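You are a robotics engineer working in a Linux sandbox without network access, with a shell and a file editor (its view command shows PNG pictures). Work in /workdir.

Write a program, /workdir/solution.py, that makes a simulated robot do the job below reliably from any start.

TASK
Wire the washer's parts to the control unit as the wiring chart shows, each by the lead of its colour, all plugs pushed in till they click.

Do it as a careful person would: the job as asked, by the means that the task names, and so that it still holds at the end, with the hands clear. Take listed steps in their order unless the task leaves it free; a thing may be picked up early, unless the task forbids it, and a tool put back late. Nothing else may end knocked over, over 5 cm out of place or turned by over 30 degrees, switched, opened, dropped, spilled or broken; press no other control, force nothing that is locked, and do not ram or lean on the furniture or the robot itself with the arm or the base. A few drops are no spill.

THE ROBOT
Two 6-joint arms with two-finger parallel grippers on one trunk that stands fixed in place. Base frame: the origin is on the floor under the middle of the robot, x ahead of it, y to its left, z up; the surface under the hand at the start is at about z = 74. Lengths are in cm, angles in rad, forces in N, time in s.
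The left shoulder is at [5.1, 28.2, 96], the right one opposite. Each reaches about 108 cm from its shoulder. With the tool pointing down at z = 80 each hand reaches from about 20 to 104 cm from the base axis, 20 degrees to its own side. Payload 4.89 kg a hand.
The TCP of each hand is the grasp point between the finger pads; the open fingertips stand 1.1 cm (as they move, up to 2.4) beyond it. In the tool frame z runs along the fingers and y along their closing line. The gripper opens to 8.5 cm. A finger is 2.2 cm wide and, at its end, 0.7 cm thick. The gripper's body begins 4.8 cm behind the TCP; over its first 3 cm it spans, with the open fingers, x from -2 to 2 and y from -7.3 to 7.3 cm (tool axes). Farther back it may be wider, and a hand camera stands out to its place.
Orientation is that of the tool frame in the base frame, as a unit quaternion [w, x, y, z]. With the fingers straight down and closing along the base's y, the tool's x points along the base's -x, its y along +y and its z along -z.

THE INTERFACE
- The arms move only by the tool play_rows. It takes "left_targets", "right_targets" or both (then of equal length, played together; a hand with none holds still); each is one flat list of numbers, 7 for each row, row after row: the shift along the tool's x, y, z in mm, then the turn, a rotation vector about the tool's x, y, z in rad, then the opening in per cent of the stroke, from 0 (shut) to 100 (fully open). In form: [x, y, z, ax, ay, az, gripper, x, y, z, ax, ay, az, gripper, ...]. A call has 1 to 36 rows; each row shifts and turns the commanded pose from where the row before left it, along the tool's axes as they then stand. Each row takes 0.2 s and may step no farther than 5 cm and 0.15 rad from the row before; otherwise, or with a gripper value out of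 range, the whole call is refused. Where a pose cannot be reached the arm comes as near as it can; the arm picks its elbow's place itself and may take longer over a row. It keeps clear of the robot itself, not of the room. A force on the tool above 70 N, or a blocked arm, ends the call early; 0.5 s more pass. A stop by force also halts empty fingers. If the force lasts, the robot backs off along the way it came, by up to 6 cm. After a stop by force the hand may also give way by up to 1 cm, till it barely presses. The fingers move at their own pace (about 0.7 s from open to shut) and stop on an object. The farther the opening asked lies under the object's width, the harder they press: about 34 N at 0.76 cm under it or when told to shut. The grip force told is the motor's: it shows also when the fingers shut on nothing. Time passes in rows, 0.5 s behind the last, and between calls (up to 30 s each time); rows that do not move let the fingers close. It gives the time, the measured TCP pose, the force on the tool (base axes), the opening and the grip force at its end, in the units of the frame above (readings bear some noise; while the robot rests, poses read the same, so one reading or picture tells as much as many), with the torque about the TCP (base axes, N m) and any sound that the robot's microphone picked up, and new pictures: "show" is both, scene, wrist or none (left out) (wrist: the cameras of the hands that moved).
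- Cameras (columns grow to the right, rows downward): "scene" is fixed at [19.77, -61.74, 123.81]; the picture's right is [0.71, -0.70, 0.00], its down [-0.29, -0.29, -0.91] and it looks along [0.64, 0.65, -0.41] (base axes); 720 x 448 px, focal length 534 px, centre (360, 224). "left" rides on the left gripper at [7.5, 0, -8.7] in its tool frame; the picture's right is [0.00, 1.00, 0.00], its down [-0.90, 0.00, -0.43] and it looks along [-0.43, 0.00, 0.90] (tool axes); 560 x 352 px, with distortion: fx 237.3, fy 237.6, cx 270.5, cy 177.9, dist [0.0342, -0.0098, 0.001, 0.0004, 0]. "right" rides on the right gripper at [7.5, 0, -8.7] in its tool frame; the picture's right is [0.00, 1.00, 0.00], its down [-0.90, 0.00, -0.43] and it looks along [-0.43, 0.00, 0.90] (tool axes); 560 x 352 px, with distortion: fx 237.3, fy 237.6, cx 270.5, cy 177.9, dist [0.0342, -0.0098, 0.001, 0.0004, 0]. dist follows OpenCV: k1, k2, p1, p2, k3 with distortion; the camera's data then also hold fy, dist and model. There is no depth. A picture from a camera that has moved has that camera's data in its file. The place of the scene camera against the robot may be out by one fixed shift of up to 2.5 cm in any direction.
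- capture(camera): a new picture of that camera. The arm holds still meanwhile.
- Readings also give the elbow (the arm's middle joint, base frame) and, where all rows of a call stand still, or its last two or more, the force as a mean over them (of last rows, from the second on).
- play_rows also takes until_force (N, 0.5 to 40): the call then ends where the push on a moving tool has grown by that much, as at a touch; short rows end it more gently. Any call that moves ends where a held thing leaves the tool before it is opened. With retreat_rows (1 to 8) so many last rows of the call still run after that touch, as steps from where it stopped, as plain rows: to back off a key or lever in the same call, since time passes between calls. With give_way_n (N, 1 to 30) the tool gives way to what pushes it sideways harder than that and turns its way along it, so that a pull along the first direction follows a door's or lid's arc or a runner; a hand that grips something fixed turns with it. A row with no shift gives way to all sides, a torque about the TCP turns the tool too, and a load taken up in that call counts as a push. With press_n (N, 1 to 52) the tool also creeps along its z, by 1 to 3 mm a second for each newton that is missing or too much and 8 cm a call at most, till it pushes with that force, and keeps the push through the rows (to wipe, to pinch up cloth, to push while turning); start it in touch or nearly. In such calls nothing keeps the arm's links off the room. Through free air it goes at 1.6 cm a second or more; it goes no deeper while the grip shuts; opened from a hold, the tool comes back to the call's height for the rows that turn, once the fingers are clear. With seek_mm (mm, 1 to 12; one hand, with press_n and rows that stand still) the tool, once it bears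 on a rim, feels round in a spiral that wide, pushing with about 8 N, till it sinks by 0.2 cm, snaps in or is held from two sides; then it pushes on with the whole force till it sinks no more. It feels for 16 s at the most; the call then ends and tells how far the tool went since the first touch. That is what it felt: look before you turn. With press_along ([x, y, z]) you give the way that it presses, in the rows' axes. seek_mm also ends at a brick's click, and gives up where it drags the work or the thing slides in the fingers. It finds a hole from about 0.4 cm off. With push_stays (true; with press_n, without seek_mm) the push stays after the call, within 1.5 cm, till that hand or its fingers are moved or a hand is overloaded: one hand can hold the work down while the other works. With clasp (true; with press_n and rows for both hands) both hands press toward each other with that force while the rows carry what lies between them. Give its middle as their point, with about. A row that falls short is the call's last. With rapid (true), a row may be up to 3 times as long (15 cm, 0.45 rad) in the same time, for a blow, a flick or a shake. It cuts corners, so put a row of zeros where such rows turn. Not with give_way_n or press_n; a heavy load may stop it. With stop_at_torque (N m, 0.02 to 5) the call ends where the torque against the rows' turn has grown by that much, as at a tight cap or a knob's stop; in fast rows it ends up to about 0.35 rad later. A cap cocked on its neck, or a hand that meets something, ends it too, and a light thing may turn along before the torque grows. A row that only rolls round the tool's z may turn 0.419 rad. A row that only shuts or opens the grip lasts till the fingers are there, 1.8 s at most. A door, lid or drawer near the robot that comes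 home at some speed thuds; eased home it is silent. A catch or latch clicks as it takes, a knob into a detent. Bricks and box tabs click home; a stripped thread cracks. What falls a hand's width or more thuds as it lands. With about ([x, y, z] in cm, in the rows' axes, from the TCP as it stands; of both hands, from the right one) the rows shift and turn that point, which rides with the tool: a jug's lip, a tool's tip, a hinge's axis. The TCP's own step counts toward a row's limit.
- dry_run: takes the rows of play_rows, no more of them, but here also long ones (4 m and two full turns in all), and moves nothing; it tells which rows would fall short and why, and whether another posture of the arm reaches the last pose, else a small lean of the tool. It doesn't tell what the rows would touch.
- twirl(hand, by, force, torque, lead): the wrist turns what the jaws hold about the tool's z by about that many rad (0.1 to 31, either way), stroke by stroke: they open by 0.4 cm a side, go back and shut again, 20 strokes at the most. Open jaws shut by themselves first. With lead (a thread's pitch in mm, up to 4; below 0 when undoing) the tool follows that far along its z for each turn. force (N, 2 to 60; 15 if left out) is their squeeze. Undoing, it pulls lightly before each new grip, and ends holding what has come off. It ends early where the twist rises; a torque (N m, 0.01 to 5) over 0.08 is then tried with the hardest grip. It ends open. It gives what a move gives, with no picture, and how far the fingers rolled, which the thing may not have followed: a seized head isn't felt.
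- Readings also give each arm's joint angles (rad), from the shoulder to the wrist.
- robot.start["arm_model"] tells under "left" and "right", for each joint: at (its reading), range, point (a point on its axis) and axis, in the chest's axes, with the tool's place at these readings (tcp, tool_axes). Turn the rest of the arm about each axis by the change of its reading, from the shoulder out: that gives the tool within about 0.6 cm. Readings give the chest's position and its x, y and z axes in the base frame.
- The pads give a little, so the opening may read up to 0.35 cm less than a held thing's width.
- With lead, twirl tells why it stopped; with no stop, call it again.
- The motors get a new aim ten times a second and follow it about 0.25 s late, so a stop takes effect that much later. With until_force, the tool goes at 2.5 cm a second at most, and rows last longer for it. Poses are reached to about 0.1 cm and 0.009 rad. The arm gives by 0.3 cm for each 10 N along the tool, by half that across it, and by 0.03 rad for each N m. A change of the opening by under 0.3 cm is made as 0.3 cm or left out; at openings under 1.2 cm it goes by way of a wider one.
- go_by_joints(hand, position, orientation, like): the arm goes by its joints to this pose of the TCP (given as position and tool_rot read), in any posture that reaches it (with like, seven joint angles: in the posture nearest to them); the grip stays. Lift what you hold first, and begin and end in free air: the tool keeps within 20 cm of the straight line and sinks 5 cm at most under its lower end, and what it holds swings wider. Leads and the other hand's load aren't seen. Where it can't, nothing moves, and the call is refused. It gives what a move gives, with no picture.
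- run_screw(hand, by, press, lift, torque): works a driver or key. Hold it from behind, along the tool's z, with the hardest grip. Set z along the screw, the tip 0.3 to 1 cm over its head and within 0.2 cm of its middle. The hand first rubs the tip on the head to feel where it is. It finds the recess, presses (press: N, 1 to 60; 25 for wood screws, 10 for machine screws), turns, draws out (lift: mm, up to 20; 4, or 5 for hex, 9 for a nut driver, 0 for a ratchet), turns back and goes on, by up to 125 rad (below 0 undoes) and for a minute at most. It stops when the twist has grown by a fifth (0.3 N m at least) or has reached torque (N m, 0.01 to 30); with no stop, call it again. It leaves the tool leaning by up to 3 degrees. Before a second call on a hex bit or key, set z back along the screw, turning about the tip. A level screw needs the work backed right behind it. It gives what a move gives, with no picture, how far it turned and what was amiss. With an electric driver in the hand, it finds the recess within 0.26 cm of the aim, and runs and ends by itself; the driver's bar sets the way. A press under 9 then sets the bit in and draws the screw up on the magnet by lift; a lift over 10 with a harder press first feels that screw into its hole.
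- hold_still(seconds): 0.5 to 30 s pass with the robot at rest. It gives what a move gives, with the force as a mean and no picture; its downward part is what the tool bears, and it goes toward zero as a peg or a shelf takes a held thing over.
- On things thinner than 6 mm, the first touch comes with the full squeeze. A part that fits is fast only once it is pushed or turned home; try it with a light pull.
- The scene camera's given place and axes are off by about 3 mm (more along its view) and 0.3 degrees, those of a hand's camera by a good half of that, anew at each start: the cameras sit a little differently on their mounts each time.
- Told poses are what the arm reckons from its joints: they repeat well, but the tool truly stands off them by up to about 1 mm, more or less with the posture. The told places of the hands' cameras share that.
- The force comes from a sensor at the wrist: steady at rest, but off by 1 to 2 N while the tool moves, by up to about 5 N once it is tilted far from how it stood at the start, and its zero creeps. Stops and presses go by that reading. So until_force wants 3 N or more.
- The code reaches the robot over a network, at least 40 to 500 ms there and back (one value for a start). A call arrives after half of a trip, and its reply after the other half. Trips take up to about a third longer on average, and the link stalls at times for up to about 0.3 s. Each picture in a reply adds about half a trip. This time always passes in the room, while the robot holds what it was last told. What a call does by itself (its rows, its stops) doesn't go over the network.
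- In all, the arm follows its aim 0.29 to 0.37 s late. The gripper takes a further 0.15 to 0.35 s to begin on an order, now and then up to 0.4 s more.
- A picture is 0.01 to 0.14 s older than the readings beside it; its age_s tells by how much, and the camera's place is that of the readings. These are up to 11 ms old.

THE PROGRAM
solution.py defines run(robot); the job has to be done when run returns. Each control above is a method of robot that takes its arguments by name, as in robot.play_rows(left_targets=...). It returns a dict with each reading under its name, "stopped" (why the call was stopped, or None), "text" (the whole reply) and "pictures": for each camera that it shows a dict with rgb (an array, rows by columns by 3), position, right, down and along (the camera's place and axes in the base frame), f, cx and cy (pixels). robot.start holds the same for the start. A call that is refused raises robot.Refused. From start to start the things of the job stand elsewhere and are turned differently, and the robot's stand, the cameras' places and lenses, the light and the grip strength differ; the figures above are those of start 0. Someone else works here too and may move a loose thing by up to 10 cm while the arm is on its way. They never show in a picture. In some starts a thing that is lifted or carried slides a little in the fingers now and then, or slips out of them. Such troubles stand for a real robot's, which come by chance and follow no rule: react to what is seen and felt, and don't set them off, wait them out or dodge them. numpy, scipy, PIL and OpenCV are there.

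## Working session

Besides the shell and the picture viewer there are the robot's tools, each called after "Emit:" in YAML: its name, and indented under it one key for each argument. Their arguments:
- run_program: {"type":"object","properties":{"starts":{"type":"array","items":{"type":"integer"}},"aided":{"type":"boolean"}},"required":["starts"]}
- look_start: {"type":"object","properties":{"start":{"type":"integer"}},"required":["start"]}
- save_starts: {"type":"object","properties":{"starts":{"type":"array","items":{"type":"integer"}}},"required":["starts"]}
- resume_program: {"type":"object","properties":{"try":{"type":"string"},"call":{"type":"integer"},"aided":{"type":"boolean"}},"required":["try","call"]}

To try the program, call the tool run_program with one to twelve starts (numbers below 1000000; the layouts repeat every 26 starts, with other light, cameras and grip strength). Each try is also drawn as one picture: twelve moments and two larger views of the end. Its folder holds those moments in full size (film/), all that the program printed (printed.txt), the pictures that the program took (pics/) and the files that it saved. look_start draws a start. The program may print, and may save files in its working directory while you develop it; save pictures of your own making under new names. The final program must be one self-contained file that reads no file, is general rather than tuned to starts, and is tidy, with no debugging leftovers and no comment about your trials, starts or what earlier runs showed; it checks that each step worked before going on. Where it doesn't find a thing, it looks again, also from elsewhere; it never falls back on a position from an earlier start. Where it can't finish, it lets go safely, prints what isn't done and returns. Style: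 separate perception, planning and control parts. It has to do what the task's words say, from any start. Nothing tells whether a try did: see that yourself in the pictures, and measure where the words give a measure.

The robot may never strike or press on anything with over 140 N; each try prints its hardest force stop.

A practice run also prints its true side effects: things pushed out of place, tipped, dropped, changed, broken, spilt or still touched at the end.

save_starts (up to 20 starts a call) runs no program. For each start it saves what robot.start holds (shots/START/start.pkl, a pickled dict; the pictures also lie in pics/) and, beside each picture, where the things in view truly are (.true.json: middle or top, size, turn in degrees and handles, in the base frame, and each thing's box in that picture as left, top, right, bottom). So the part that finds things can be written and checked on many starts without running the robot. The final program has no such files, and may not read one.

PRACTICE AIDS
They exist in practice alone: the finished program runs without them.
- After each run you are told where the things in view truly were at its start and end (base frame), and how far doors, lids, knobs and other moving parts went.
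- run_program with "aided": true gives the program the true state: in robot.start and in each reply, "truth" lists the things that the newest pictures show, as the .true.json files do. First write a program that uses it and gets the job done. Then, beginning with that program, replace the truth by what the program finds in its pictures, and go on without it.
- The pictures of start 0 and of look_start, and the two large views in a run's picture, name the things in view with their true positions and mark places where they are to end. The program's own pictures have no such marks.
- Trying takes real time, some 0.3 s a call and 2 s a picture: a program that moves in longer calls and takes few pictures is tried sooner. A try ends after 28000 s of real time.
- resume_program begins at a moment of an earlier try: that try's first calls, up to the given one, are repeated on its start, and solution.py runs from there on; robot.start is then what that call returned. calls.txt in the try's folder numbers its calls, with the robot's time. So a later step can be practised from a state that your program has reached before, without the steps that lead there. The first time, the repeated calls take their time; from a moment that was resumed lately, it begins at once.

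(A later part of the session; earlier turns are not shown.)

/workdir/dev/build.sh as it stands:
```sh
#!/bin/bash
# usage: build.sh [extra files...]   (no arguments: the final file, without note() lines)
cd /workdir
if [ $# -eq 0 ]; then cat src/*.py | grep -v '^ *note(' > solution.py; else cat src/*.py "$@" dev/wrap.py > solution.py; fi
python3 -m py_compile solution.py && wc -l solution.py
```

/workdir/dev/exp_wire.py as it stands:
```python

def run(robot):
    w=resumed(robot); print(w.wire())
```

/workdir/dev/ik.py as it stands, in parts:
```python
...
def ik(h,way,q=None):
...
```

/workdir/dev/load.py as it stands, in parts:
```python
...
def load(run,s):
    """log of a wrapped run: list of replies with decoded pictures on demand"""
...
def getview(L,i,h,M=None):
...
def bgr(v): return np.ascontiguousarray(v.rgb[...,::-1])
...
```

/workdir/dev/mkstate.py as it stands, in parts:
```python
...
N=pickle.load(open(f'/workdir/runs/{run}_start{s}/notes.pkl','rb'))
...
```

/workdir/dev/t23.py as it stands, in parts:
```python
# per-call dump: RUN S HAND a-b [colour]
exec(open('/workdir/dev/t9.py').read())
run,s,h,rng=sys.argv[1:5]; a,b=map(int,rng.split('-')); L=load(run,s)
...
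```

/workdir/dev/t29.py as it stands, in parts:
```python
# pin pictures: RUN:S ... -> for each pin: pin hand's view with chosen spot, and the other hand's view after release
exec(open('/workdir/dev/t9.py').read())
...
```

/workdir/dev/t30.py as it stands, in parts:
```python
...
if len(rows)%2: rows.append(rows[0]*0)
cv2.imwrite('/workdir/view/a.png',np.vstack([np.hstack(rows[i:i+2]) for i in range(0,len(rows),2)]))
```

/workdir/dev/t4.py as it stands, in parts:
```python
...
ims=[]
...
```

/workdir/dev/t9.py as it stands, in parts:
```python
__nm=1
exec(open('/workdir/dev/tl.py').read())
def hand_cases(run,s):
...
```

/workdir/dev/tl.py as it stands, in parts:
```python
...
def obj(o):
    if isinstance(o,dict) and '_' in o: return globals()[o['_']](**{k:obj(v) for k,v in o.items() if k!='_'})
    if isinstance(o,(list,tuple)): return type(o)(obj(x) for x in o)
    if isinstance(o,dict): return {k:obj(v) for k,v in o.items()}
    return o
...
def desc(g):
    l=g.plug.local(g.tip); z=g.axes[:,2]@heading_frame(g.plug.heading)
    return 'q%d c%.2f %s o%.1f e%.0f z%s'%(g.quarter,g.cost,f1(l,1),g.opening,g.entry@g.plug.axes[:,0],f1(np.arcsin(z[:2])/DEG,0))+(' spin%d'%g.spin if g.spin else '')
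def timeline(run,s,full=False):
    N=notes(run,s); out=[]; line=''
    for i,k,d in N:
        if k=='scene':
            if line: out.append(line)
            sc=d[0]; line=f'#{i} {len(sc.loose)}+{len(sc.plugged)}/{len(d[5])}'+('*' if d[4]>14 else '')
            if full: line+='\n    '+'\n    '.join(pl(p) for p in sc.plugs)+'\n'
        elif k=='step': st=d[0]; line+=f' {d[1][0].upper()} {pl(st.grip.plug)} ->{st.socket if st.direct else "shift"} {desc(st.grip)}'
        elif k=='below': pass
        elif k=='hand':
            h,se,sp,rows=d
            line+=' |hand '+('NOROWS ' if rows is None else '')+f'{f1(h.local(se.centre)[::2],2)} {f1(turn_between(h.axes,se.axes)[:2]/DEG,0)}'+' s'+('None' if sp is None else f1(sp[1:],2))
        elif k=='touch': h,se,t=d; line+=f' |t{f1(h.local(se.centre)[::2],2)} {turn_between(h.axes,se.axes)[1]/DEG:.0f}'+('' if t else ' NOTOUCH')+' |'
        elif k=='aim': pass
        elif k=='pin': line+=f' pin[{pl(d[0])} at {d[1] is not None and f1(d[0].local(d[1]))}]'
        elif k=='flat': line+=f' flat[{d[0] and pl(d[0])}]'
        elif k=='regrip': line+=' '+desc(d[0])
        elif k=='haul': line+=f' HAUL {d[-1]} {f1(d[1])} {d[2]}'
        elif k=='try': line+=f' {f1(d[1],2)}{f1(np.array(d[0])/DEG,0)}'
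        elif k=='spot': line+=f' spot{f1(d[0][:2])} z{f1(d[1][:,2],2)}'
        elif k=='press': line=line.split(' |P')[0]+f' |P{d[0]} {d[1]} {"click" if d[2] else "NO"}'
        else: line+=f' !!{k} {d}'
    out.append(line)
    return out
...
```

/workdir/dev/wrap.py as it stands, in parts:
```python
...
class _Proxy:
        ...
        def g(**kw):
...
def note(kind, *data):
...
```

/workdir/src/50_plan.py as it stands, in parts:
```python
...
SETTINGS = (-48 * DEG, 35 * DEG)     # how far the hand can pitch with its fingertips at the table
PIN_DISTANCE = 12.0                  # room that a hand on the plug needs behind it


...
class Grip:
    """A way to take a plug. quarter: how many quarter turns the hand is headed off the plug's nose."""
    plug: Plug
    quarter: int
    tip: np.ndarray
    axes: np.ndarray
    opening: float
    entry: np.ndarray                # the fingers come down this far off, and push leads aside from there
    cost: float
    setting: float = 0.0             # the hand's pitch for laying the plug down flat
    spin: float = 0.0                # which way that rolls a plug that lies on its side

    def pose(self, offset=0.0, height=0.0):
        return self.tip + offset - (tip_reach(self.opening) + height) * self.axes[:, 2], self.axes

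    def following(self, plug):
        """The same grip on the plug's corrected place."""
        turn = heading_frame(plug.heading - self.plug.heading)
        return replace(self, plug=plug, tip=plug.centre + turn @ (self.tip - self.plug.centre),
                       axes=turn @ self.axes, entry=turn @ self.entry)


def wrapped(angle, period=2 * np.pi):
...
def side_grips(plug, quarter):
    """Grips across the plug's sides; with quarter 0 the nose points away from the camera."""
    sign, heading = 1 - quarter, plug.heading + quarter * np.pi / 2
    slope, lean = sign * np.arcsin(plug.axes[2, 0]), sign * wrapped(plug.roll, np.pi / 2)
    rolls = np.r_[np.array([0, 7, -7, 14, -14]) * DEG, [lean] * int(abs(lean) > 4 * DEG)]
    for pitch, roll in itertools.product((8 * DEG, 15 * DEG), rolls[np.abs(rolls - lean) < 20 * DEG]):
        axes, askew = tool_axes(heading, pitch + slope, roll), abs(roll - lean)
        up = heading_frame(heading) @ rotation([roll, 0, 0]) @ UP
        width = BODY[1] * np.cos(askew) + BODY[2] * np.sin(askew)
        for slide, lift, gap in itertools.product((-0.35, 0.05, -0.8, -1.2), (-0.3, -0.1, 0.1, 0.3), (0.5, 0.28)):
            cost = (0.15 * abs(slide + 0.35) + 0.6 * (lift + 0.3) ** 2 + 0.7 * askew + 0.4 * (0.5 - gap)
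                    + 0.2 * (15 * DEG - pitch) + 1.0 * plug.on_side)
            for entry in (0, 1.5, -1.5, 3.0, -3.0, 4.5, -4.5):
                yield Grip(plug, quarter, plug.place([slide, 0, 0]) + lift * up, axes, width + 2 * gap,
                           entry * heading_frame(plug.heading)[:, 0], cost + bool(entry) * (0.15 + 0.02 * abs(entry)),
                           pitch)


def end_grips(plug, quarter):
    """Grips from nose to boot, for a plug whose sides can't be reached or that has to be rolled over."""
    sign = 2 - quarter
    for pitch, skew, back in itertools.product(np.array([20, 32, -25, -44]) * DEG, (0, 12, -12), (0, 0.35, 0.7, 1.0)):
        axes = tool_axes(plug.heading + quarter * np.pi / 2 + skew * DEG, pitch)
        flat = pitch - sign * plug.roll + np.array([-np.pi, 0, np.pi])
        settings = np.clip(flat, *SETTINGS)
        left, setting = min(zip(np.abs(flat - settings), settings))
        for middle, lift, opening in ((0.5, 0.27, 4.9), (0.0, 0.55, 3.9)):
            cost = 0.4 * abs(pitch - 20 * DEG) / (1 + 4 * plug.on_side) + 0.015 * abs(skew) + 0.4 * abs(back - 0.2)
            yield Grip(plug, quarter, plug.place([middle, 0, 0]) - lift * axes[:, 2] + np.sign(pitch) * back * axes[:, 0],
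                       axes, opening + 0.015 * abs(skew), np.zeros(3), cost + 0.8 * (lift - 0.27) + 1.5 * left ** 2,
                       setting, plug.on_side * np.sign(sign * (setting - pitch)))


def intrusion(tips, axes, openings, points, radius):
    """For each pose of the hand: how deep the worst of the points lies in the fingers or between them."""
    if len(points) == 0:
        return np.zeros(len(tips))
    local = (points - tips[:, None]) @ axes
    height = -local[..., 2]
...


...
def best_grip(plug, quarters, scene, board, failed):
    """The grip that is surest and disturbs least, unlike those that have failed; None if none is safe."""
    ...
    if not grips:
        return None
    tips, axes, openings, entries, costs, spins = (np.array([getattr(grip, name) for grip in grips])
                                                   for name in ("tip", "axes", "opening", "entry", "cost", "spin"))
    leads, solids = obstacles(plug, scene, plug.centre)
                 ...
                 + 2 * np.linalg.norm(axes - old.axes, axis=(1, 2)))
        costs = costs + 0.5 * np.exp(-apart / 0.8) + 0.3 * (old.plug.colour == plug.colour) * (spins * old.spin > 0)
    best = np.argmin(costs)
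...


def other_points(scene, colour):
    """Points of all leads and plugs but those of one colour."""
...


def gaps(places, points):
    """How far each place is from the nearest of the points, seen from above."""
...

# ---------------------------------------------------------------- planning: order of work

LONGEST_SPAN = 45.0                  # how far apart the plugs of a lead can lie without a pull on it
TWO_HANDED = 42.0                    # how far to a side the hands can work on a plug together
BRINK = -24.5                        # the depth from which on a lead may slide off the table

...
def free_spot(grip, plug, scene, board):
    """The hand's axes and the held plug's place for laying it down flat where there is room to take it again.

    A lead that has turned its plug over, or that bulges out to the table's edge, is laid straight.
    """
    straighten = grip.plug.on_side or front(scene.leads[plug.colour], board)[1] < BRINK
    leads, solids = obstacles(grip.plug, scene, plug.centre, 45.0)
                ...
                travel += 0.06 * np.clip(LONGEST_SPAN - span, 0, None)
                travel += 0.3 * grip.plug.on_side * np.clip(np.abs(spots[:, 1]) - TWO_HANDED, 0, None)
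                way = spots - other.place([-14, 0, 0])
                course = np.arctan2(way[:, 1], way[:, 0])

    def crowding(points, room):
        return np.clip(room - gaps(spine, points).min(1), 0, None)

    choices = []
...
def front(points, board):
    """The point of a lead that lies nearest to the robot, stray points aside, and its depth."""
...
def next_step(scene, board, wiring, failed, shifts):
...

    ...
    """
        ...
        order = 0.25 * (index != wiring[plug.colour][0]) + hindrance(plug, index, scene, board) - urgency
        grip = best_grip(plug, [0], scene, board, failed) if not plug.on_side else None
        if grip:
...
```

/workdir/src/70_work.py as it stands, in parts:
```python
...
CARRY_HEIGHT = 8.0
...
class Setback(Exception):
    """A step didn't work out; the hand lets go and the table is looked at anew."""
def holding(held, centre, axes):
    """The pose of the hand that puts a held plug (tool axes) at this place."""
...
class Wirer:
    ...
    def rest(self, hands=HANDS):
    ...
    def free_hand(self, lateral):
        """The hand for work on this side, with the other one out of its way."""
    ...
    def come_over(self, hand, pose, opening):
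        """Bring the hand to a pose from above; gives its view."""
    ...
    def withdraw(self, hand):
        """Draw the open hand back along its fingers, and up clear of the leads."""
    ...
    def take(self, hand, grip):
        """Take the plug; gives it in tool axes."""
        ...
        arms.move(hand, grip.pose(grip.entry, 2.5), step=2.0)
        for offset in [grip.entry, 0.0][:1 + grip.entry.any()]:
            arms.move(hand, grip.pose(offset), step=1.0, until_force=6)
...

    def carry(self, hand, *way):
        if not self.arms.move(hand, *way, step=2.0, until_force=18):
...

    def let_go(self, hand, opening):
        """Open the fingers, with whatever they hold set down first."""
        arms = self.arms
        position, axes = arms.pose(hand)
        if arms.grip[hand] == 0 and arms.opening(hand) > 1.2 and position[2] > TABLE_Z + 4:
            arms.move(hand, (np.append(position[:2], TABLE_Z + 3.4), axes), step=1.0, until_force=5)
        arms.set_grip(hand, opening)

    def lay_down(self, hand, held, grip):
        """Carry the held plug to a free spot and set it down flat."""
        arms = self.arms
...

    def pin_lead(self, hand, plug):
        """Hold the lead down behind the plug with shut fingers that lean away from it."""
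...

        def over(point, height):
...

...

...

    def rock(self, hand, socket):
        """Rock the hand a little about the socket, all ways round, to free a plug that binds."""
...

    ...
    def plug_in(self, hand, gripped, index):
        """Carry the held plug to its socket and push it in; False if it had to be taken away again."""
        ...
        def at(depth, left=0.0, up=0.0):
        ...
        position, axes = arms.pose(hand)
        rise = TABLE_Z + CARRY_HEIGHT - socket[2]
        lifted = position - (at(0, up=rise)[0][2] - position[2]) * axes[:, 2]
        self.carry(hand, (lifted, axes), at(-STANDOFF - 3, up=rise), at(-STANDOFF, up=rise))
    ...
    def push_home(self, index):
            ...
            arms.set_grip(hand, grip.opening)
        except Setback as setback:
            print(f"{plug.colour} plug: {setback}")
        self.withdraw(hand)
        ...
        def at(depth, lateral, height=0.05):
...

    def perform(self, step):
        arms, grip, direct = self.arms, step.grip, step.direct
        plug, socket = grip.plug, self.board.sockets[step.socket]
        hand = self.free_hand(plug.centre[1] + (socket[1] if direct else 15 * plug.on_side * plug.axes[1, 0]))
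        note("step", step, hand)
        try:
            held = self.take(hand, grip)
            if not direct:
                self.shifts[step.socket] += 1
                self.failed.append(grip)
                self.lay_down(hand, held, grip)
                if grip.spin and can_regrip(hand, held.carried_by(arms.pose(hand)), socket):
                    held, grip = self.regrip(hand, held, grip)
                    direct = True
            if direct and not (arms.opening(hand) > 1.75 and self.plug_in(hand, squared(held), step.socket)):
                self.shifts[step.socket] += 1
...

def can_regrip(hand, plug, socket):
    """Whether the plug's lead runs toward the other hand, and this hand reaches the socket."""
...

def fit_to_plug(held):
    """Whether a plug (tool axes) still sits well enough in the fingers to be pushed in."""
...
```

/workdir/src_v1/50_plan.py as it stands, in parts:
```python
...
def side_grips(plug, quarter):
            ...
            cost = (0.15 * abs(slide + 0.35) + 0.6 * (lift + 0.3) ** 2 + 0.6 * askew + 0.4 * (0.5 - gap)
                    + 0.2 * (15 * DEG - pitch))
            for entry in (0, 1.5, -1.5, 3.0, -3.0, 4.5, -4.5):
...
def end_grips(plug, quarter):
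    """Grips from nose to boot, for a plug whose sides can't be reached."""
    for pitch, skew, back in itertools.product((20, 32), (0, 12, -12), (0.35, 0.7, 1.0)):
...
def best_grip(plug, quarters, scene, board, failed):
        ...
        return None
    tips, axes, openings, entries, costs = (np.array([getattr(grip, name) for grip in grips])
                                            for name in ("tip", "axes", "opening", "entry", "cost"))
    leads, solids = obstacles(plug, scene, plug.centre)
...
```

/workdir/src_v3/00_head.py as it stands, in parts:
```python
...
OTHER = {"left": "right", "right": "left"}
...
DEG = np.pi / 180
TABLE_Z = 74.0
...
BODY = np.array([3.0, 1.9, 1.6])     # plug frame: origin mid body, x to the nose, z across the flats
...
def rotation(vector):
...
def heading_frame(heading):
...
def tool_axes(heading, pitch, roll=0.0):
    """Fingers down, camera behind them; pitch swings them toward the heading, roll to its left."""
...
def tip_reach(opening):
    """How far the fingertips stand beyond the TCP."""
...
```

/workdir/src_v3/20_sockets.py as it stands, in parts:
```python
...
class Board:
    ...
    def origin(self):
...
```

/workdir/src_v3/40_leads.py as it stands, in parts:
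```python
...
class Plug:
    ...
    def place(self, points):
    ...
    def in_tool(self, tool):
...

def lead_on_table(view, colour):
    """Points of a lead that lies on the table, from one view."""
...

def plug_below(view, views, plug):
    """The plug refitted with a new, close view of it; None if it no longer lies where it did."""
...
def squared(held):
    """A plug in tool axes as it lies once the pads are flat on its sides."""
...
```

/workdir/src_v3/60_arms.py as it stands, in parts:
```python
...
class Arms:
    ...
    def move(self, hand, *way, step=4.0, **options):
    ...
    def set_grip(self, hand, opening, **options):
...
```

```bash
cd /workdir; cp -r src src_v4; python3 - <<'E'
def sub(s,old,new):
    assert old in s, old
    return s.replace(old,new)
def cut(s,a,b,new=''):
    i=s.index(a); j=s.index(b,i); return s[:i]+new+s[j:]
p='src/40_leads.py'; s=open(p).read()
s=cut(s,'def lead_on_table(','def plug_below(')
open(p,'w').write(s)

p='src/50_plan.py'; s=open(p).read()
s=sub(s,"PIN_DISTANCE = 12.0                  # room that a hand on the plug needs behind it\n","")
s=sub(s,"    setting: float = 0.0             # the hand's pitch for laying the plug down flat\n    spin: float = 0.0                # which way that rolls a plug that lies on its side\n",
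        "    setting: float = 0.0             # the hand's pitch for laying the plug down on one of its faces\n")
s=sub(s,"+ 0.2 * (15 * DEG - pitch) + 1.0 * plug.on_side)","+ 0.2 * (15 * DEG - pitch))")
s=sub(s,"for a plug whose sides can't be reached or that has to be rolled over.","for a plug whose sides can't be reached.")
s=cut(s,"    for pitch, skew, back in itertools.product(np.array([20, 32, -25, -44])","def intrusion(",'''    for pitch, skew, back in itertools.product(np.array([20, 32, -25]) * DEG, (0, 12, -12), (0, 0.35, 0.7, 1.0)):
        axes = tool_axes(plug.heading + quarter * np.pi / 2 + skew * DEG, pitch)
        setting = np.clip(pitch - sign * wrapped(plug.roll, np.pi / 2), *SETTINGS)
        for middle, lift, opening in ((0.5, 0.27, 4.9), (0.0, 0.55, 3.9)):
            cost = 0.4 * abs(pitch - 20 * DEG) + 0.015 * abs(skew) + 0.4 * abs(back - 0.2) + 0.8 * (lift - 0.27)
            tip = plug.place([middle, 0, 0]) - lift * axes[:, 2] + np.sign(pitch) * back * axes[:, 0]
            yield Grip(plug, quarter, tip, axes, opening + 0.015 * abs(skew), np.zeros(3), cost, setting)


''')
s=sub(s,'''    tips, axes, openings, entries, costs, spins = (np.array([getattr(grip, name) for grip in grips])
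                                                   for name in ("tip", "axes", "opening", "entry", "cost", "spin"))''',
'''    tips, axes, openings, entries, costs = (np.array([getattr(grip, name) for grip in grips])
                                            for name in ("tip", "axes", "opening", "entry", "cost"))''')
s=sub(s," + 0.3 * (old.plug.colour == plug.colour) * (spins * old.spin > 0)","")
s=cut(s,'def other_points(','# ---------------------------------------------------------------- planning: order of work')
s=sub(s,"TWO_HANDED = 42.0                    # how far to a side the hands can work on a plug together\n","")
s=sub(s,"for laying it down flat where","for laying it down where")
s=sub(s,"A lead that has turned its plug over, or that bulges out to the table's edge, is laid straight.","A lead that bulges out to the table's edge is laid straight.")
s=sub(s,"straighten = grip.plug.on_side or front(","straighten = front(")
s=sub(s,"                travel += 0.3 * grip.plug.on_side * np.clip(np.abs(spots[:, 1]) - TWO_HANDED, 0, None)\n","")
s=sub(s,'''        return np.clip(room - gaps(spine, points).min(1), 0, None)
''','''        return np.clip(room - cKDTree(points[:, :2]).query(spine[..., :2])[0].min(1), 0, None) if len(points) else 0.0
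''')
s=sub(s,"grip = best_grip(plug, [0], scene, board, failed) if not plug.on_side else None","grip = best_grip(plug, [0], scene, board, failed)")
open(p,'w').write(s)

p='src/70_work.py'; s=open(p).read()
s=cut(s,'    def pin_lead(','    def rock(','''    def turn_over(self, hand, held):
        """Get a plug that is held by its flats held by its sides: the other hand takes its nose and turns it."""
        arms, other, side = self.arms, OTHER[hand], 1 if hand == "left" else -1
        middle = self.board.sockets[list(self.wiring[held.colour]), 1].mean()
        centre = np.array([self.board.origin[0] - 14, np.clip(middle, -15, 15), TABLE_Z + CARRY_HEIGHT + 2])
        plug = Plug(held.colour, centre, heading_frame(-side * np.pi / 2) @ rotation([0, -40 * DEG, 0]))
        nose = Grip(plug, 2, plug.place([BODY[0] / 2 + 0.3, 0, 0]), tool_axes(side * np.pi / 2, 50 * DEG), 2.5)
        sides = Grip(plug, 0, plug.place([-0.35, 0, -0.35]), tool_axes(-side * np.pi / 2, 55 * DEG), 3.5)
        self.carry(hand, self.lifted(hand), holding(held, centre, self.board.axes), holding(held, centre, plug.axes))
        try:
            self.come_over(other, nose.pose(height=5.0), nose.opening)
            self.close_on(other, nose, 0.6, 1.2)
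            arms.set_grip(hand, sides.opening)
            position, axes = arms.pose(other)
            arms.move(other, (position, axes @ rotation([0, 0, side * np.pi / 2])), step=2.0)
            self.close_on(hand, sides, 1.75, 2.2)
            arms.set_grip(other, nose.opening)
        except Setback:
            if arms.grip[other] == 0 and (arms.grip[hand] or arms.opening(hand) < 1.2):
                self.let_go(hand, sides.opening)
                self.withdraw(hand)
                self.let_go(other, nose.opening)
            arms.set_grip(other, nose.opening)
            raise
        finally:
            self.withdraw(other)
            self.rest([other])
        note("turned", arms.opening(hand))
        return plug.in_tool(arms.pose(hand))

''')
s=cut(s,"        for offset in [grip.entry, 0.0][:1","    def carry(",'''        self.close_on(hand, grip, *((2.7, 4.3) if grip.quarter % 2 else (1.4, 2.2)))
        return plug.in_tool(arms.pose(hand))

    def close_on(self, hand, grip, least, most):
        """Feel the last of the way to a grip, and shut the fingers on something of about the right width."""
        arms = self.arms
        for offset in [grip.entry, 0.0][:1 + grip.entry.any()]:
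            arms.move(hand, grip.pose(offset), step=1.0, until_force=6)
            if np.linalg.norm(arms.pose(hand)[0] - grip.pose(offset)[0]) > 0.45:
                raise Setback("the fingers met something")
        arms.set_grip(hand, 0.0)
        if not least < arms.opening(hand) < most:
            raise Setback(f"the fingers closed to {arms.opening(hand):.2f} cm")

    def lifted(self, hand):
        """The hand's pose once it is drawn back along its fingers to the height for carrying."""
        position, axes = self.arms.pose(hand)
        return position - (TABLE_Z + CARRY_HEIGHT + tip_reach(0) - position[2]) * axes[:, 2], axes

''')
s=sub(s,'''        position, axes = arms.pose(hand)
        rise = TABLE_Z + CARRY_HEIGHT - socket[2]
        lifted = position - (at(0, up=rise)[0][2] - position[2]) * axes[:, 2]
        self.carry(hand, (lifted, axes), at(''','''        rise = TABLE_Z + CARRY_HEIGHT - socket[2]
        self.carry(hand, self.lifted(hand), at(''')
s=sub(s,"arms.opening(hand) > 1.2 and position[2] > TABLE_Z + 4","arms.opening(hand) > 0.6 and position[2] > TABLE_Z + 4")
s=sub(s,"set it down flat.","set it down.")
s=cut(s,"    def perform(","        except Setback as setback:\n            note(\"setback\"",'''    def perform(self, step):
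        arms, grip = self.arms, step.grip
        plug, socket = grip.plug, self.board.sockets[step.socket]
        hand = self.free_hand(plug.centre[1] + socket[1] * step.direct)
        note("step", step, hand)
        try:
            held = self.take(hand, grip)
            if step.direct:
                held = squared(held) if arms.opening(hand) > 1.75 else self.turn_over(hand, squared(held))
            if not (step.direct and self.plug_in(hand, held, step.socket)):
                self.shifts[step.socket] += 1
                self.failed.append(grip)
                self.lay_down(hand, held, grip)
            arms.set_grip(hand, 2.9 if step.direct else grip.opening + 0.2)
''')
s=cut(s,"def can_regrip(","def fit_to_plug(")
open(p,'w').write(s)
p='src/50_plan.py'; s=open(p).read()
s=sub(s,'''    entry: np.ndarray                # the fingers come down this far off, and push leads aside from there
    cost: float
''','''    entry: np.ndarray = field(default_factory=lambda: np.zeros(3))   # the fingers come down this far off
    cost: float = 0.0
''')
open(p,'w').write(s)
p='dev/tl.py'; s=open(p).read()
s=sub(s,"+(' spin%d'%g.spin if g.spin else '')","")
s=sub(s,"for k,v in o.items() if k!='_'})","for k,v in o.items() if k not in('_','spin')})")
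s=sub(s,"        elif k=='aim': pass\n","        elif k=='aim': pass\n        elif k=='turned': line+=f' TURNED {d[0]}'\n")
open(p,'w').write(s)
p='dev/mkstate.py'; s=open(p).read()
s=sub(s,"for k,v in o.items() if k!='_'})","for k,v in o.items() if k not in('_','spin')})")
open(p,'w').write(s)
E
cat > dev/t32.py <<'E'
exec(open('/workdir/dev/ik.py').read())
for side,hand in ((1,'left'),(-1,'right')):
    plug=Plug('red',np.array([72,0,84.]),heading_frame(-side*np.pi/2)@rotation([0,-40*DEG,0]))
    F=tool_axes(side*np.pi/2,50*DEG); F2=F@rotation([0,0,side*np.pi/2]); N=tool_axes(-side*np.pi/2,55*DEG)
    print(hand,'nose',plug.axes[:,0],'Fz',F[:,2],'Fcam',F[:,0],'->',F2[:,0],'N in plug',N.T@plug.axes[:,0])
    for y in (-15,15):
        P=np.array([72,y,84.]); print('  ',ik(OTHER[hand],[(P-4*F[:,2],F),(P-4*F[:,2],F2)]),ik(hand,[(P-2*N[:,2],N)]))
E
python3 dev/t32.py; grep -n "OTHER\|minimize\|gaps(" src/*.py | cut -c1-120
```

```text
left nose [ 0.   -0.77  0.64] Fz [ 0.    0.77 -0.64] Fcam [-0.   -0.64 -0.77] -> [-1.  0. -0.] N in plug [-0.97  0.    0.26]
   (array([-0.12,  0.65,  0.  ,  1.65,  2.16,  0.71, -0.19]), np.float64(6.613986197797446e-12)) (array([ 0.31,  0.96,  0.  ,  1.32,  2.69,  0.68, -1.06]), np.float64(1.6429129897517994e-13))
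   (array([0.31, 0.9 , 0.  , 1.33, 2.58, 0.75, 0.47]), np.float64(2.243234879807803e-11)) (array([-0.12,  0.7 ,  0.  ,  1.66,  2.19,  0.62, -1.78]), np.float64(6.155545505730093e-13))
right nose [0.   0.77 0.64] Fz [ 0.   -0.77 -0.64] Fcam [-0.    0.64 -0.77] -> [-1. -0. -0.] N in plug [-0.97  0.    0.26]
   (array([0.31, 0.9 , 0.  , 1.33, 2.58, 0.75, 0.47]), np.float64(2.2294151911602142e-11)) (array([-0.12,  0.7 ,  0.  ,  1.66,  2.19,  0.62, -1.78]), np.float64(9.959096747851248e-13))
   (array([-0.12,  0.65,  0.  ,  1.65,  2.16,  0.71, -0.19]), np.float64(6.954461038573582e-12)) (array([ 0.31,  0.96,  0.  ,  1.32,  2.69,  0.68, -1.06]), np.float64(7.107389802376359e-12))
src/00_head.py:16:from scipy.optimize import least_squares, minimize
src/00_head.py:21:OTHER = {"left": "right", "right": "left"}
src/10_camera.py:107:    return minimize(mismatch, start, method="Nelder-Mead",
src/70_work.py:117:        self.rest([OTHER[hand]])
src/70_work.py:201:        arms, other, side = self.arms, OTHER[hand], 1 if hand == "left" else -1
```

```bash
cd /workdir; python3 dev/mkstate.py 018 25 391; dev/build.sh dev/state.py dev/exp_wire.py; python3 -m pyflakes solution.py 2>/dev/null | head
```

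```text
1603 solution.py
```

Emit:
resume_program:
  try: "018_start25"
  call: 391
  aided: true

```text
start 25: the program ran to its end; ended at 1140 s after 49 calls; force stops 0; side effects: none; picture: runs/019_start25/film.png
truly, at the start (base frame, cm): red lead middle [81.5, 16.4, 74.3]; red plug middle [80.9, 44.4, 74.8], turned 1.0 degrees; red plug middle [82.7, -11.4, 74.8], turned 179.0 degrees; blue lead middle [78.5, 8.2, 74.4]; blue plug middle [82.8, 35.9, 74.8], turned -10.0 degrees; blue plug middle [75.9, -19.7, 74.8], turned 178.0 degrees; yellow lead middle [78.3, 5.4, 74.4]; yellow plug middle [73.9, 33.1, 74.8], turned 10.0 degrees; yellow plug middle [84.3, -22.0, 74.8], turned -163.0 degrees; green lead middle [66.9, -0.7, 74.3]; green plug middle [67.2, 27.4, 74.8], turned -1.0 degrees; green plug middle [66.5, -28.8, 74.8], turned 179.0 degrees; purple lead middle [80.7, -11.9, 74.4]; purple plug middle [83.7, 16.0, 74.8], turned -6.0 degrees; purple plug middle [77.7, -39.8, 74.8], turned 173.0 degrees
truly, at the end (base frame, cm): red lead middle [75.6, 15.4, 75.6]; red plug middle [85.0, 32.0, 78.5], turned -91.0 degrees; red plug middle [85.0, 4.2, 78.5], turned -89.0 degrees; blue lead middle [74.3, 6.0, 75.6]; blue plug middle [85.0, 19.5, 78.5], turned -90.0 degrees; blue plug middle [85.0, -8.4, 78.5], turned -89.0 degrees; yellow lead middle [75.6, -2.6, 76.9]; yellow plug middle [85.0, 8.4, 78.5], turned -91.0 degrees; yellow plug middle [85.0, -17.5, 78.5], turned 90.0 degrees; green lead middle [74.4, -15.9, 76.3]; green plug middle [85.0, 0.0, 78.5], turned -90.0 degrees; green plug middle [85.0, -26.0, 78.5], turned -88.0 degrees; purple lead middle [73.5, -17.7, 75.6]; purple plug middle [85.0, -4.2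, 78.5], turned -91.0 degrees
[]
```

```bash
cd /workdir; python3 dev/tl.py 019 25 | cut -c1-400; python3 dev/t23.py 019 25 right 13-29 yellow | cut -c1-130; python3 dev/t23.py 019 25 left 16-23 | cut -c1-100; python3 - <<'E'
exec(open('/workdir/dev/t9.py').read())
L=load('019',25); ims=[]
for i in range(14,34):
    for h in L[i]['pictures']:
        im=bgr(getview(L,i,h)); cv2.putText(im,f'{i} {h}',(5,15),0,.5,(255,255,255)); ims.append(im)
cv2.imwrite('/workdir/view/a.png',np.hstack(ims[:3]))
E
```

```text
== 25
#7 1+9/9 R yel(65.9 -28.1 75.0) h-108 r-90 p0 f0.89 ->7 q0 c0.00 (-0.4 0.3 -0.0) o2.9 e0 z(15 0) TURNED 1.87 |hand (0.01 -0.09) (-0 0) s(0.06 -0.01) |t(-0.10 0.00) 0 | (0.46 0.05 -0.03)(-1 1 -1) |P12.6 0.49 click
#48 0+10/10
13 1038 {} ['r1'] (66.14 -27.19 76.85) F (2 0 2) o1.60   (65.70 -28.50 75.00) 162
14 1054 {'until_force': 18} ['r35'] (72.03 -6.55 84.91) F (4 1 -3) o1.60   (72.10 -4.30 84.40) 89
15 1057 {} ['l13'] (72.02 -6.57 84.90) F (4 1 -3) o1.60   (72.10 -4.30 84.40) 89
16 1059 {} ['l3'] (72.02 -6.54 84.90) F (4 1 -3) o1.60   (72.10 -4.30 84.40) 89
17 1062 {'until_force': 6} ['l6'] (72.02 -6.54 84.90) F (4 1 -3) o1.60   (72.10 -4.30 84.40) 89
18 1063 {} ['l1'] (71.93 -6.50 84.91) F (1 0 -2) o1.60   (72.00 -4.30 84.40) 89
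19 1065 {} ['r1'] (72.02 -6.56 84.88) F (4 0 -4) o3.47   (71.90 -4.30 84.40) 90
20 1069 {} ['l14'] (72.02 -6.55 84.89) F (4 0 -4) o3.47   (72.00 -4.30 84.30) 179
21 1070 {'until_force': 6} ['r1'] (72.02 -6.57 84.79) F (4 0 -3) o3.47   (72.00 -4.30 84.30) 179
22 1072 {} ['r1'] (72.01 -6.58 84.79) F (3 1 -3) o1.87   (72.00 -4.30 84.30) 180
23 1073 {} ['l1'] (72.02 -6.58 84.78) F (4 0 -3) o1.87   (72.10 -4.30 84.30) 179
24 1074 {} ['l3'] (72.02 -6.56 84.78) F (4 0 -3) o1.87   (72.10 -4.20 84.30) 180
25 1075 {} ['l1'] (72.02 -6.57 84.78) F (4 0 -3) o1.87   (72.10 -4.30 84.30) 180
26 1078 {} ['l10'] (72.01 -6.57 84.81) F (4 1 -3) o1.87   (72.00 -4.20 84.30) 180
27 1086 {'until_force': 18} ['r18'] (79.99 -17.53 83.91) F (1 0 0) o1.91   (81.40 -17.60 82.00) 91
28 1087 {} ['r3'] (79.93 -17.64 80.40) F (2 -0 0) o1.91   (81.40 -17.60 78.50) 90
29 1089 {} ['r3'] (79.98 -17.54 80.39) F (1 -1 0) o1.91   (81.40 -17.50 78.50) 91
16 1059 {} ['l3'] (71.94 2.51 89.89) F (0 -1 -1) o2.57   
17 1062 {'until_force': 6} ['l6'] (71.90 -1.45 86.68) F (0 0 -0) o2.57   
18 1063 {} ['l1'] (71.98 -1.40 86.67) F (3 0 -1) o0.82   
19 1065 {} ['r1'] (71.93 -1.43 86.66) F (-0 -0 -1) o0.82   
20 1069 {} ['l14'] (71.92 -1.48 86.65) F (1 -0 -1) o0.82   
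21 1070 {'until_force': 6} ['r1'] (71.91 -1.48 86.65) F (1 -0 -0) o0.82   
22 1072 {} ['r1'] (71.93 -1.47 86.65) F (2 -0 -0) o0.82   
23 1073 {} ['l1'] (71.94 -1.47 86.64) F (2 -0 -0) o2.50   
```

View /workdir/view/a.png

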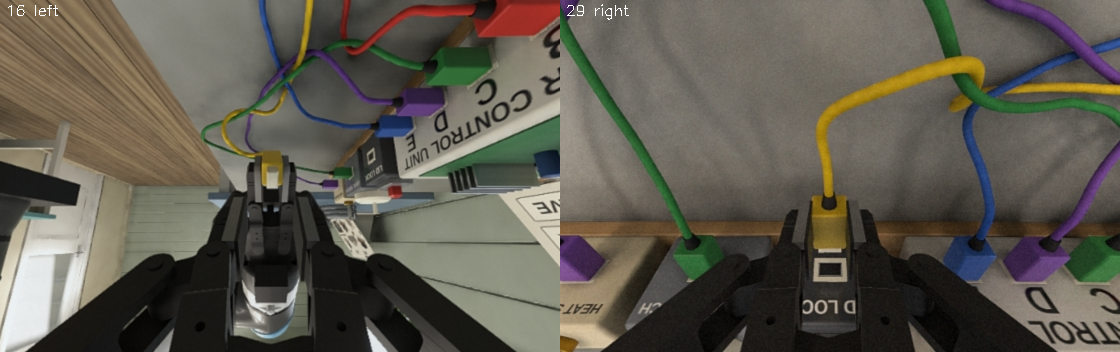

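```bash
cd /workdir
cat > dev/t33.py <<'E'
# odd steps of a run: RUN
exec(open('/workdir/dev/t9.py').read())
import os,re
run=sys.argv[1]
for d0 in sorted(glob.glob(f'/workdir/runs/{run}_*')):
    s=os.path.basename(d0).split('_start')[1]; T=timeline(run,s); odd=[]
    for n,l in enumerate(T[:-1]):
        tries=len(re.findall(r'\) ?\(-?\d+ -?\d+ -?\d+\)',l)); direct='->shift' not in l and '->' in l
        m=re.search(r'\|P(\S+)',l)
        if '!!' in l or 'NO' in l or 'TURNED' in l or 'HAUL' in l or '*' in l.split()[1] or (direct and ('spot' in l or tries!=1)) or '->' not in l or (m and float(m[1])>30): odd.append(l)
    print('==',s,'steps',len(T)-1,'shifts',sum('->shift' in l for l in T),T[-1])
    for l in odd: print('  ',l[:int(sys.argv[2]) if len(sys.argv)>2 else 300])
E
python3 dev/t33.py 018 260 | grep -v "pin\["
```

```text
== 24 steps 12 shifts 2 #334 0+10/10
== 25 steps 26 shifts 16 #629 1+9/9
   #136 7+3/3 R red(82.6 -11.2 74.8) h-88 r0 p-0 f0.87 ->shift q1 c0.06 (0.5 -0.4 0.1) o4.9 e0 z(-0 20) spot(73.0 -10.2) z(0.34 0.00 -0.94) !!setback ('stopped in row 8 (right hand): the held thing left the tool; the commanded pose is now the measured one',)
   #210 5+5/5 L pur(75.1 11.7 74.8) h95 r-3 p-1 f0.76 ->5 q0 c0.55 (-0.3 0.0 -0.3) o3.0 e4 z(14 -0) spot(71.4 10.7) z(0.00 0.26 -0.97)
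== 26 steps 13 shifts 2 #369 0+10/10
   #231 3+7/7 R red(80.9 -20.6 74.8) h-63 r-1 p-0 f0.80 ->3 q0 c0.64 (-1.2 -0.0 0.3) o3.1 e0 z(8 7) |hand (0.05 0.05) (-7 0) s(0.06 0.10) |t(-0.05 0.15) 0 | (0.29 -0.17 0.28)(-2 0 0) (0.25 -0.21 0.35)(1 1 1) (0.32 -0.03 -0.29)(-1 0 0) spot(78.3 11.3) z(0.14 0.00 
== 27 steps 13 shifts 3 #350 0+10/10
== 28 steps 11 shifts 1 #315 0+10/10
== 29 steps 14 shifts 4 #374 0+10/10
== 30 steps 14 shifts 4 #370 0+10/10
== 32 steps 13 shifts 3 #372 0+10/10
   #221 4+6/6 L yel(78.6 32.3 74.7) h108 r1 p0 f0.92 ->2 q0 c0.15 (-0.4 -0.0 -0.1) o3.1 e0 z(8 -7) !!setback ('stopped in row 2 (left hand): the held thing left the tool; the commanded pose is now the measured one',)
== 36 steps 13 shifts 4 #393 0+10/10
== 42 steps 14 shifts 4 #380 0+10/10
   #136 7+3/3 R yel(84.3 -28.6 74.8) h-87 r-2 p0 f0.88 ->shift q1 c0.06 (0.5 -0.4 0.1) o4.9 e0 z(0 20) spot(78.5 -28.6) z(0.37 0.00 -0.93) !!setback ('stopped in row 6 (right hand): the held thing left the tool; the commanded pose is now the measured one',)
   #154 7+3/3 R yel(79.0 -29.2 74.8) h-97 r0 p0 f0.89 ->7 q0 c0.23 (-0.3 0.0 0.1) o2.5 e0 z(8 -0) |hand (0.00 0.04) (2 -0) s(0.06 -0.02) |t(0.00 0.04) -0 | (-0.00 0.54 0.70)(1 0 0) (0.18 0.08 0.08)(-0 0 -1) (0.48 0.07 0.04)(1 -0 -1) |P21.5 0.49 click
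== 43 steps 16 shifts 6 #434 0+10/10
   #173 5+5/5 R yel(73.9 -28.5 74.8) h-106 r1 p-0 f0.85 ->7 q0 c0.26 (0.0 -0.0 0.1) o3.1 e0 z(8 7) spot(73.0 -28.5) z(-0.04 -0.13 -0.99)
   #389 1+9/9 R yel(69.3 -30.8 75.0) h-121 r90 p0 f0.87 ->shift q1 c0.51 (0.5 0.3 0.1) o5.1 e0 z(-4 20) spot(66.0 -38.8) z(-0.74 0.00 -0.67) !!setback ('stopped in row 15 (right hand): the held thing left the tool; the commanded pose is now the measured one',)
== 45 steps 11 shifts 1 #316 0+10/10
```

```bash
cd /workdir; python3 dev/t23.py 018 25 left 214-219 purple | cut -c1-130;  python3 dev/t23.py 018 43 right 176-181 yellow | cut -c1-130; python3 dev/t23.py 018 42 right 163-176 yellow | cut -c1-150; python3 dev/t23.py 018 26 right 241-252 red | cut -c1-150
```

```text
214 563 {} ['l2'] (74.89 14.70 79.29) F (0 0 1) o3.00   (75.10 12.20 74.80) 6
215 565 {'until_force': 6} ['l3'] (74.77 15.27 76.81) F (-0 -0 0) o3.00   (75.10 12.20 74.80) 6
216 568 {'until_force': 6} ['l5'] (75.22 10.73 76.86) F (-1 1 0) o3.00   (75.20 8.80 74.80) -4
217 570 {} ['l1'] (75.21 10.75 76.86) F (-1 1 0) o1.44   (75.20 8.70 74.80) -2
218 574 {'until_force': 18} ['l5'] (71.41 9.72 80.06) F (1 1 -1) o1.44   (71.20 7.60 78.00) -7
219 576 {'until_force': 5} ['l4'] (71.37 9.73 76.97) F (-0 0 2) o1.44   (71.20 7.70 74.90) -7
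176 457 {} ['r5'] (73.30 -27.29 82.65) F (0 1 -1) o3.08   (73.70 -29.10 74.80) 164
177 458 {} ['r2'] (73.44 -27.76 79.61) F (1 0 -1) o3.08   (73.70 -29.10 74.80) 164
178 460 {'until_force': 6} ['r3'] (73.67 -28.12 77.23) F (0 1 -1) o3.08   (73.40 -29.10 75.20) 161
179 462 {} ['r1'] (73.56 -28.22 77.22) F (0 1 -1) o1.61   (73.60 -29.40 75.00) -16
180 465 {'until_force': 18} ['r5'] (73.09 -28.30 80.50) F (1 2 -1) o1.61   (72.90 -29.40 78.30) -4
181 467 {'until_force': 5} ['r4'] (72.98 -28.26 77.47) F (1 1 -1) o1.61   (72.80 -29.30 75.30) -5
163 487 {} ['r3'] (80.25 -17.58 80.91) F (-1 -1 1) o1.91   (81.50 -17.60 78.50) -90
164 489 {} ['r2'] (81.73 -16.96 80.76) F (-1 -0 1) o1.91   (83.00 -17.10 78.40) -91
165 492 {'until_force': 5} ['r13'] (82.77 -16.98 80.79) F (-2 -0 0) o1.91  stopped in row 10 (right hand): the force on the tool changed by as mu (84.
166 493 {} ['r2'] (82.29 -17.42 80.92) F (-1 -0 1) o1.91   (83.50 -17.60 78.50) -91
167 495 {} ['r1'] (82.61 -17.44 80.77) F (-1 -0 1) o1.91   (83.80 -17.60 78.40) -91
168 504 {'press_n': 11} ['r3'] (82.77 -16.96 81.56) F (-8 1 2) o1.89   (84.00 -17.00 79.20) -90
169 505 {} ['r2'] (82.60 -17.56 81.22) F (-1 -0 0) o1.89   (83.80 -17.70 78.90) -90
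170 506 {} ['r1'] (82.56 -17.43 81.12) F (-1 -0 1) o1.89   (83.80 -17.60 78.70) -90
171 515 {'press_n': 11} ['r3'] (82.95 -17.29 80.92) F (-3 -0 1) o1.89  stopped in row 3 (right hand): it sank and bears again, or is held fro (84.20 -
172 517 {} ['r2'] (82.24 -17.44 80.54) F (-1 -1 1) o1.89   (83.50 -17.60 78.20) -90
173 518 {} ['r1'] (82.64 -17.44 80.53) F (-1 -1 1) o1.89   (83.80 -17.60 78.10) -90
174 533 {'press_n': 11} ['r3'] (83.24 -17.37 80.88) F (-2 -1 1) o1.89  stopped in row 3 (right hand): it sank and bears again, or is held fro (84.50 -
175 534 {} ['r3'] (83.27 -17.37 80.91) F (-11 -1 3) o1.89   (84.50 -17.50 78.50) -91
176 536 {} ['r3'] (83.39 -17.35 80.93) F (-20 -2 4) o1.89   (84.50 -17.50 78.50) -91
241 605 {} ['r3'] (80.68 -0.70 81.08) F (-2 -0 1) o1.92   (82.80 -0.40 78.50) -90
242 607 {'until_force': 5} ['r13'] (81.84 -0.56 81.03) F (-2 -0 0) o1.92  stopped in row 10 (right hand): the force on the tool changed by as mu (84.0
243 608 {} ['r2'] (81.29 -1.09 80.92) F (-1 0 0) o1.92   (83.50 -0.80 78.40) -90
244 610 {} ['r1'] (81.64 -1.10 80.88) F (-1 0 1) o1.92   (83.80 -0.80 78.30) -90
245 627 {'press_n': 11} ['r3'] (82.11 -1.21 81.25) F (-10 -1 1) o1.92   (84.10 -0.90 78.60) -87
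246 628 {} ['r2'] (81.58 -1.07 81.24) F (-1 0 0) o1.92   (83.60 -0.70 78.60) -88
247 629 {} ['r1'] (81.64 -1.14 81.19) F (-1 0 0) o1.92   (83.70 -0.70 78.60) -88
248 635 {'press_n': 11} ['r3'] (82.10 -1.42 81.35) F (-2 1 0) o1.92  stopped in row 3 (right hand): it sank and bears again, or is held fro (84.10 -0.
249 637 {} ['r2'] (81.32 -1.13 80.67) F (-1 -0 1) o1.92   (83.30 -0.70 78.00) -88
250 638 {} ['r1'] (81.67 -1.16 80.57) F (-2 0 1) o1.92   (83.70 -0.70 77.90) -88
251 655 {'press_n': 11} ['r3'] (82.14 -1.12 80.67) F (-5 1 -1) o1.92   (84.10 -0.80 78.30) -89
252 656 {} ['r3'] (79.44 -1.20 80.98) F (-0 0 1) o1.92   (81.40 -0.90 78.70) -90
```

```bash
cd /workdir && ls && wc -l src/*.py && cat dev/build.sh
```

```text
__pycache__
dev
pics
runs
shots
solution.py
src
src_v1
src_v2
src_v3
src_v4
start0
view
   68 src/00_head.py
  134 src/10_camera.py
  138 src/20_sockets.py
   28 src/25_colour.py
  114 src/30_chart.py
  346 src/40_leads.py
  239 src/50_plan.py
   70 src/60_arms.py
  413 src/70_work.py
 1550 total
#!/bin/bash
# usage: build.sh [extra files...]   (no arguments: the final file, without note() lines)
cd /workdir
if [ $# -eq 0 ]; then cat src/*.py | grep -v '^ *note(' > solution.py; else cat src/*.py "$@" dev/wrap.py > solution.py; fi
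python3 -m py_compile solution.py && wc -l solution.py
```

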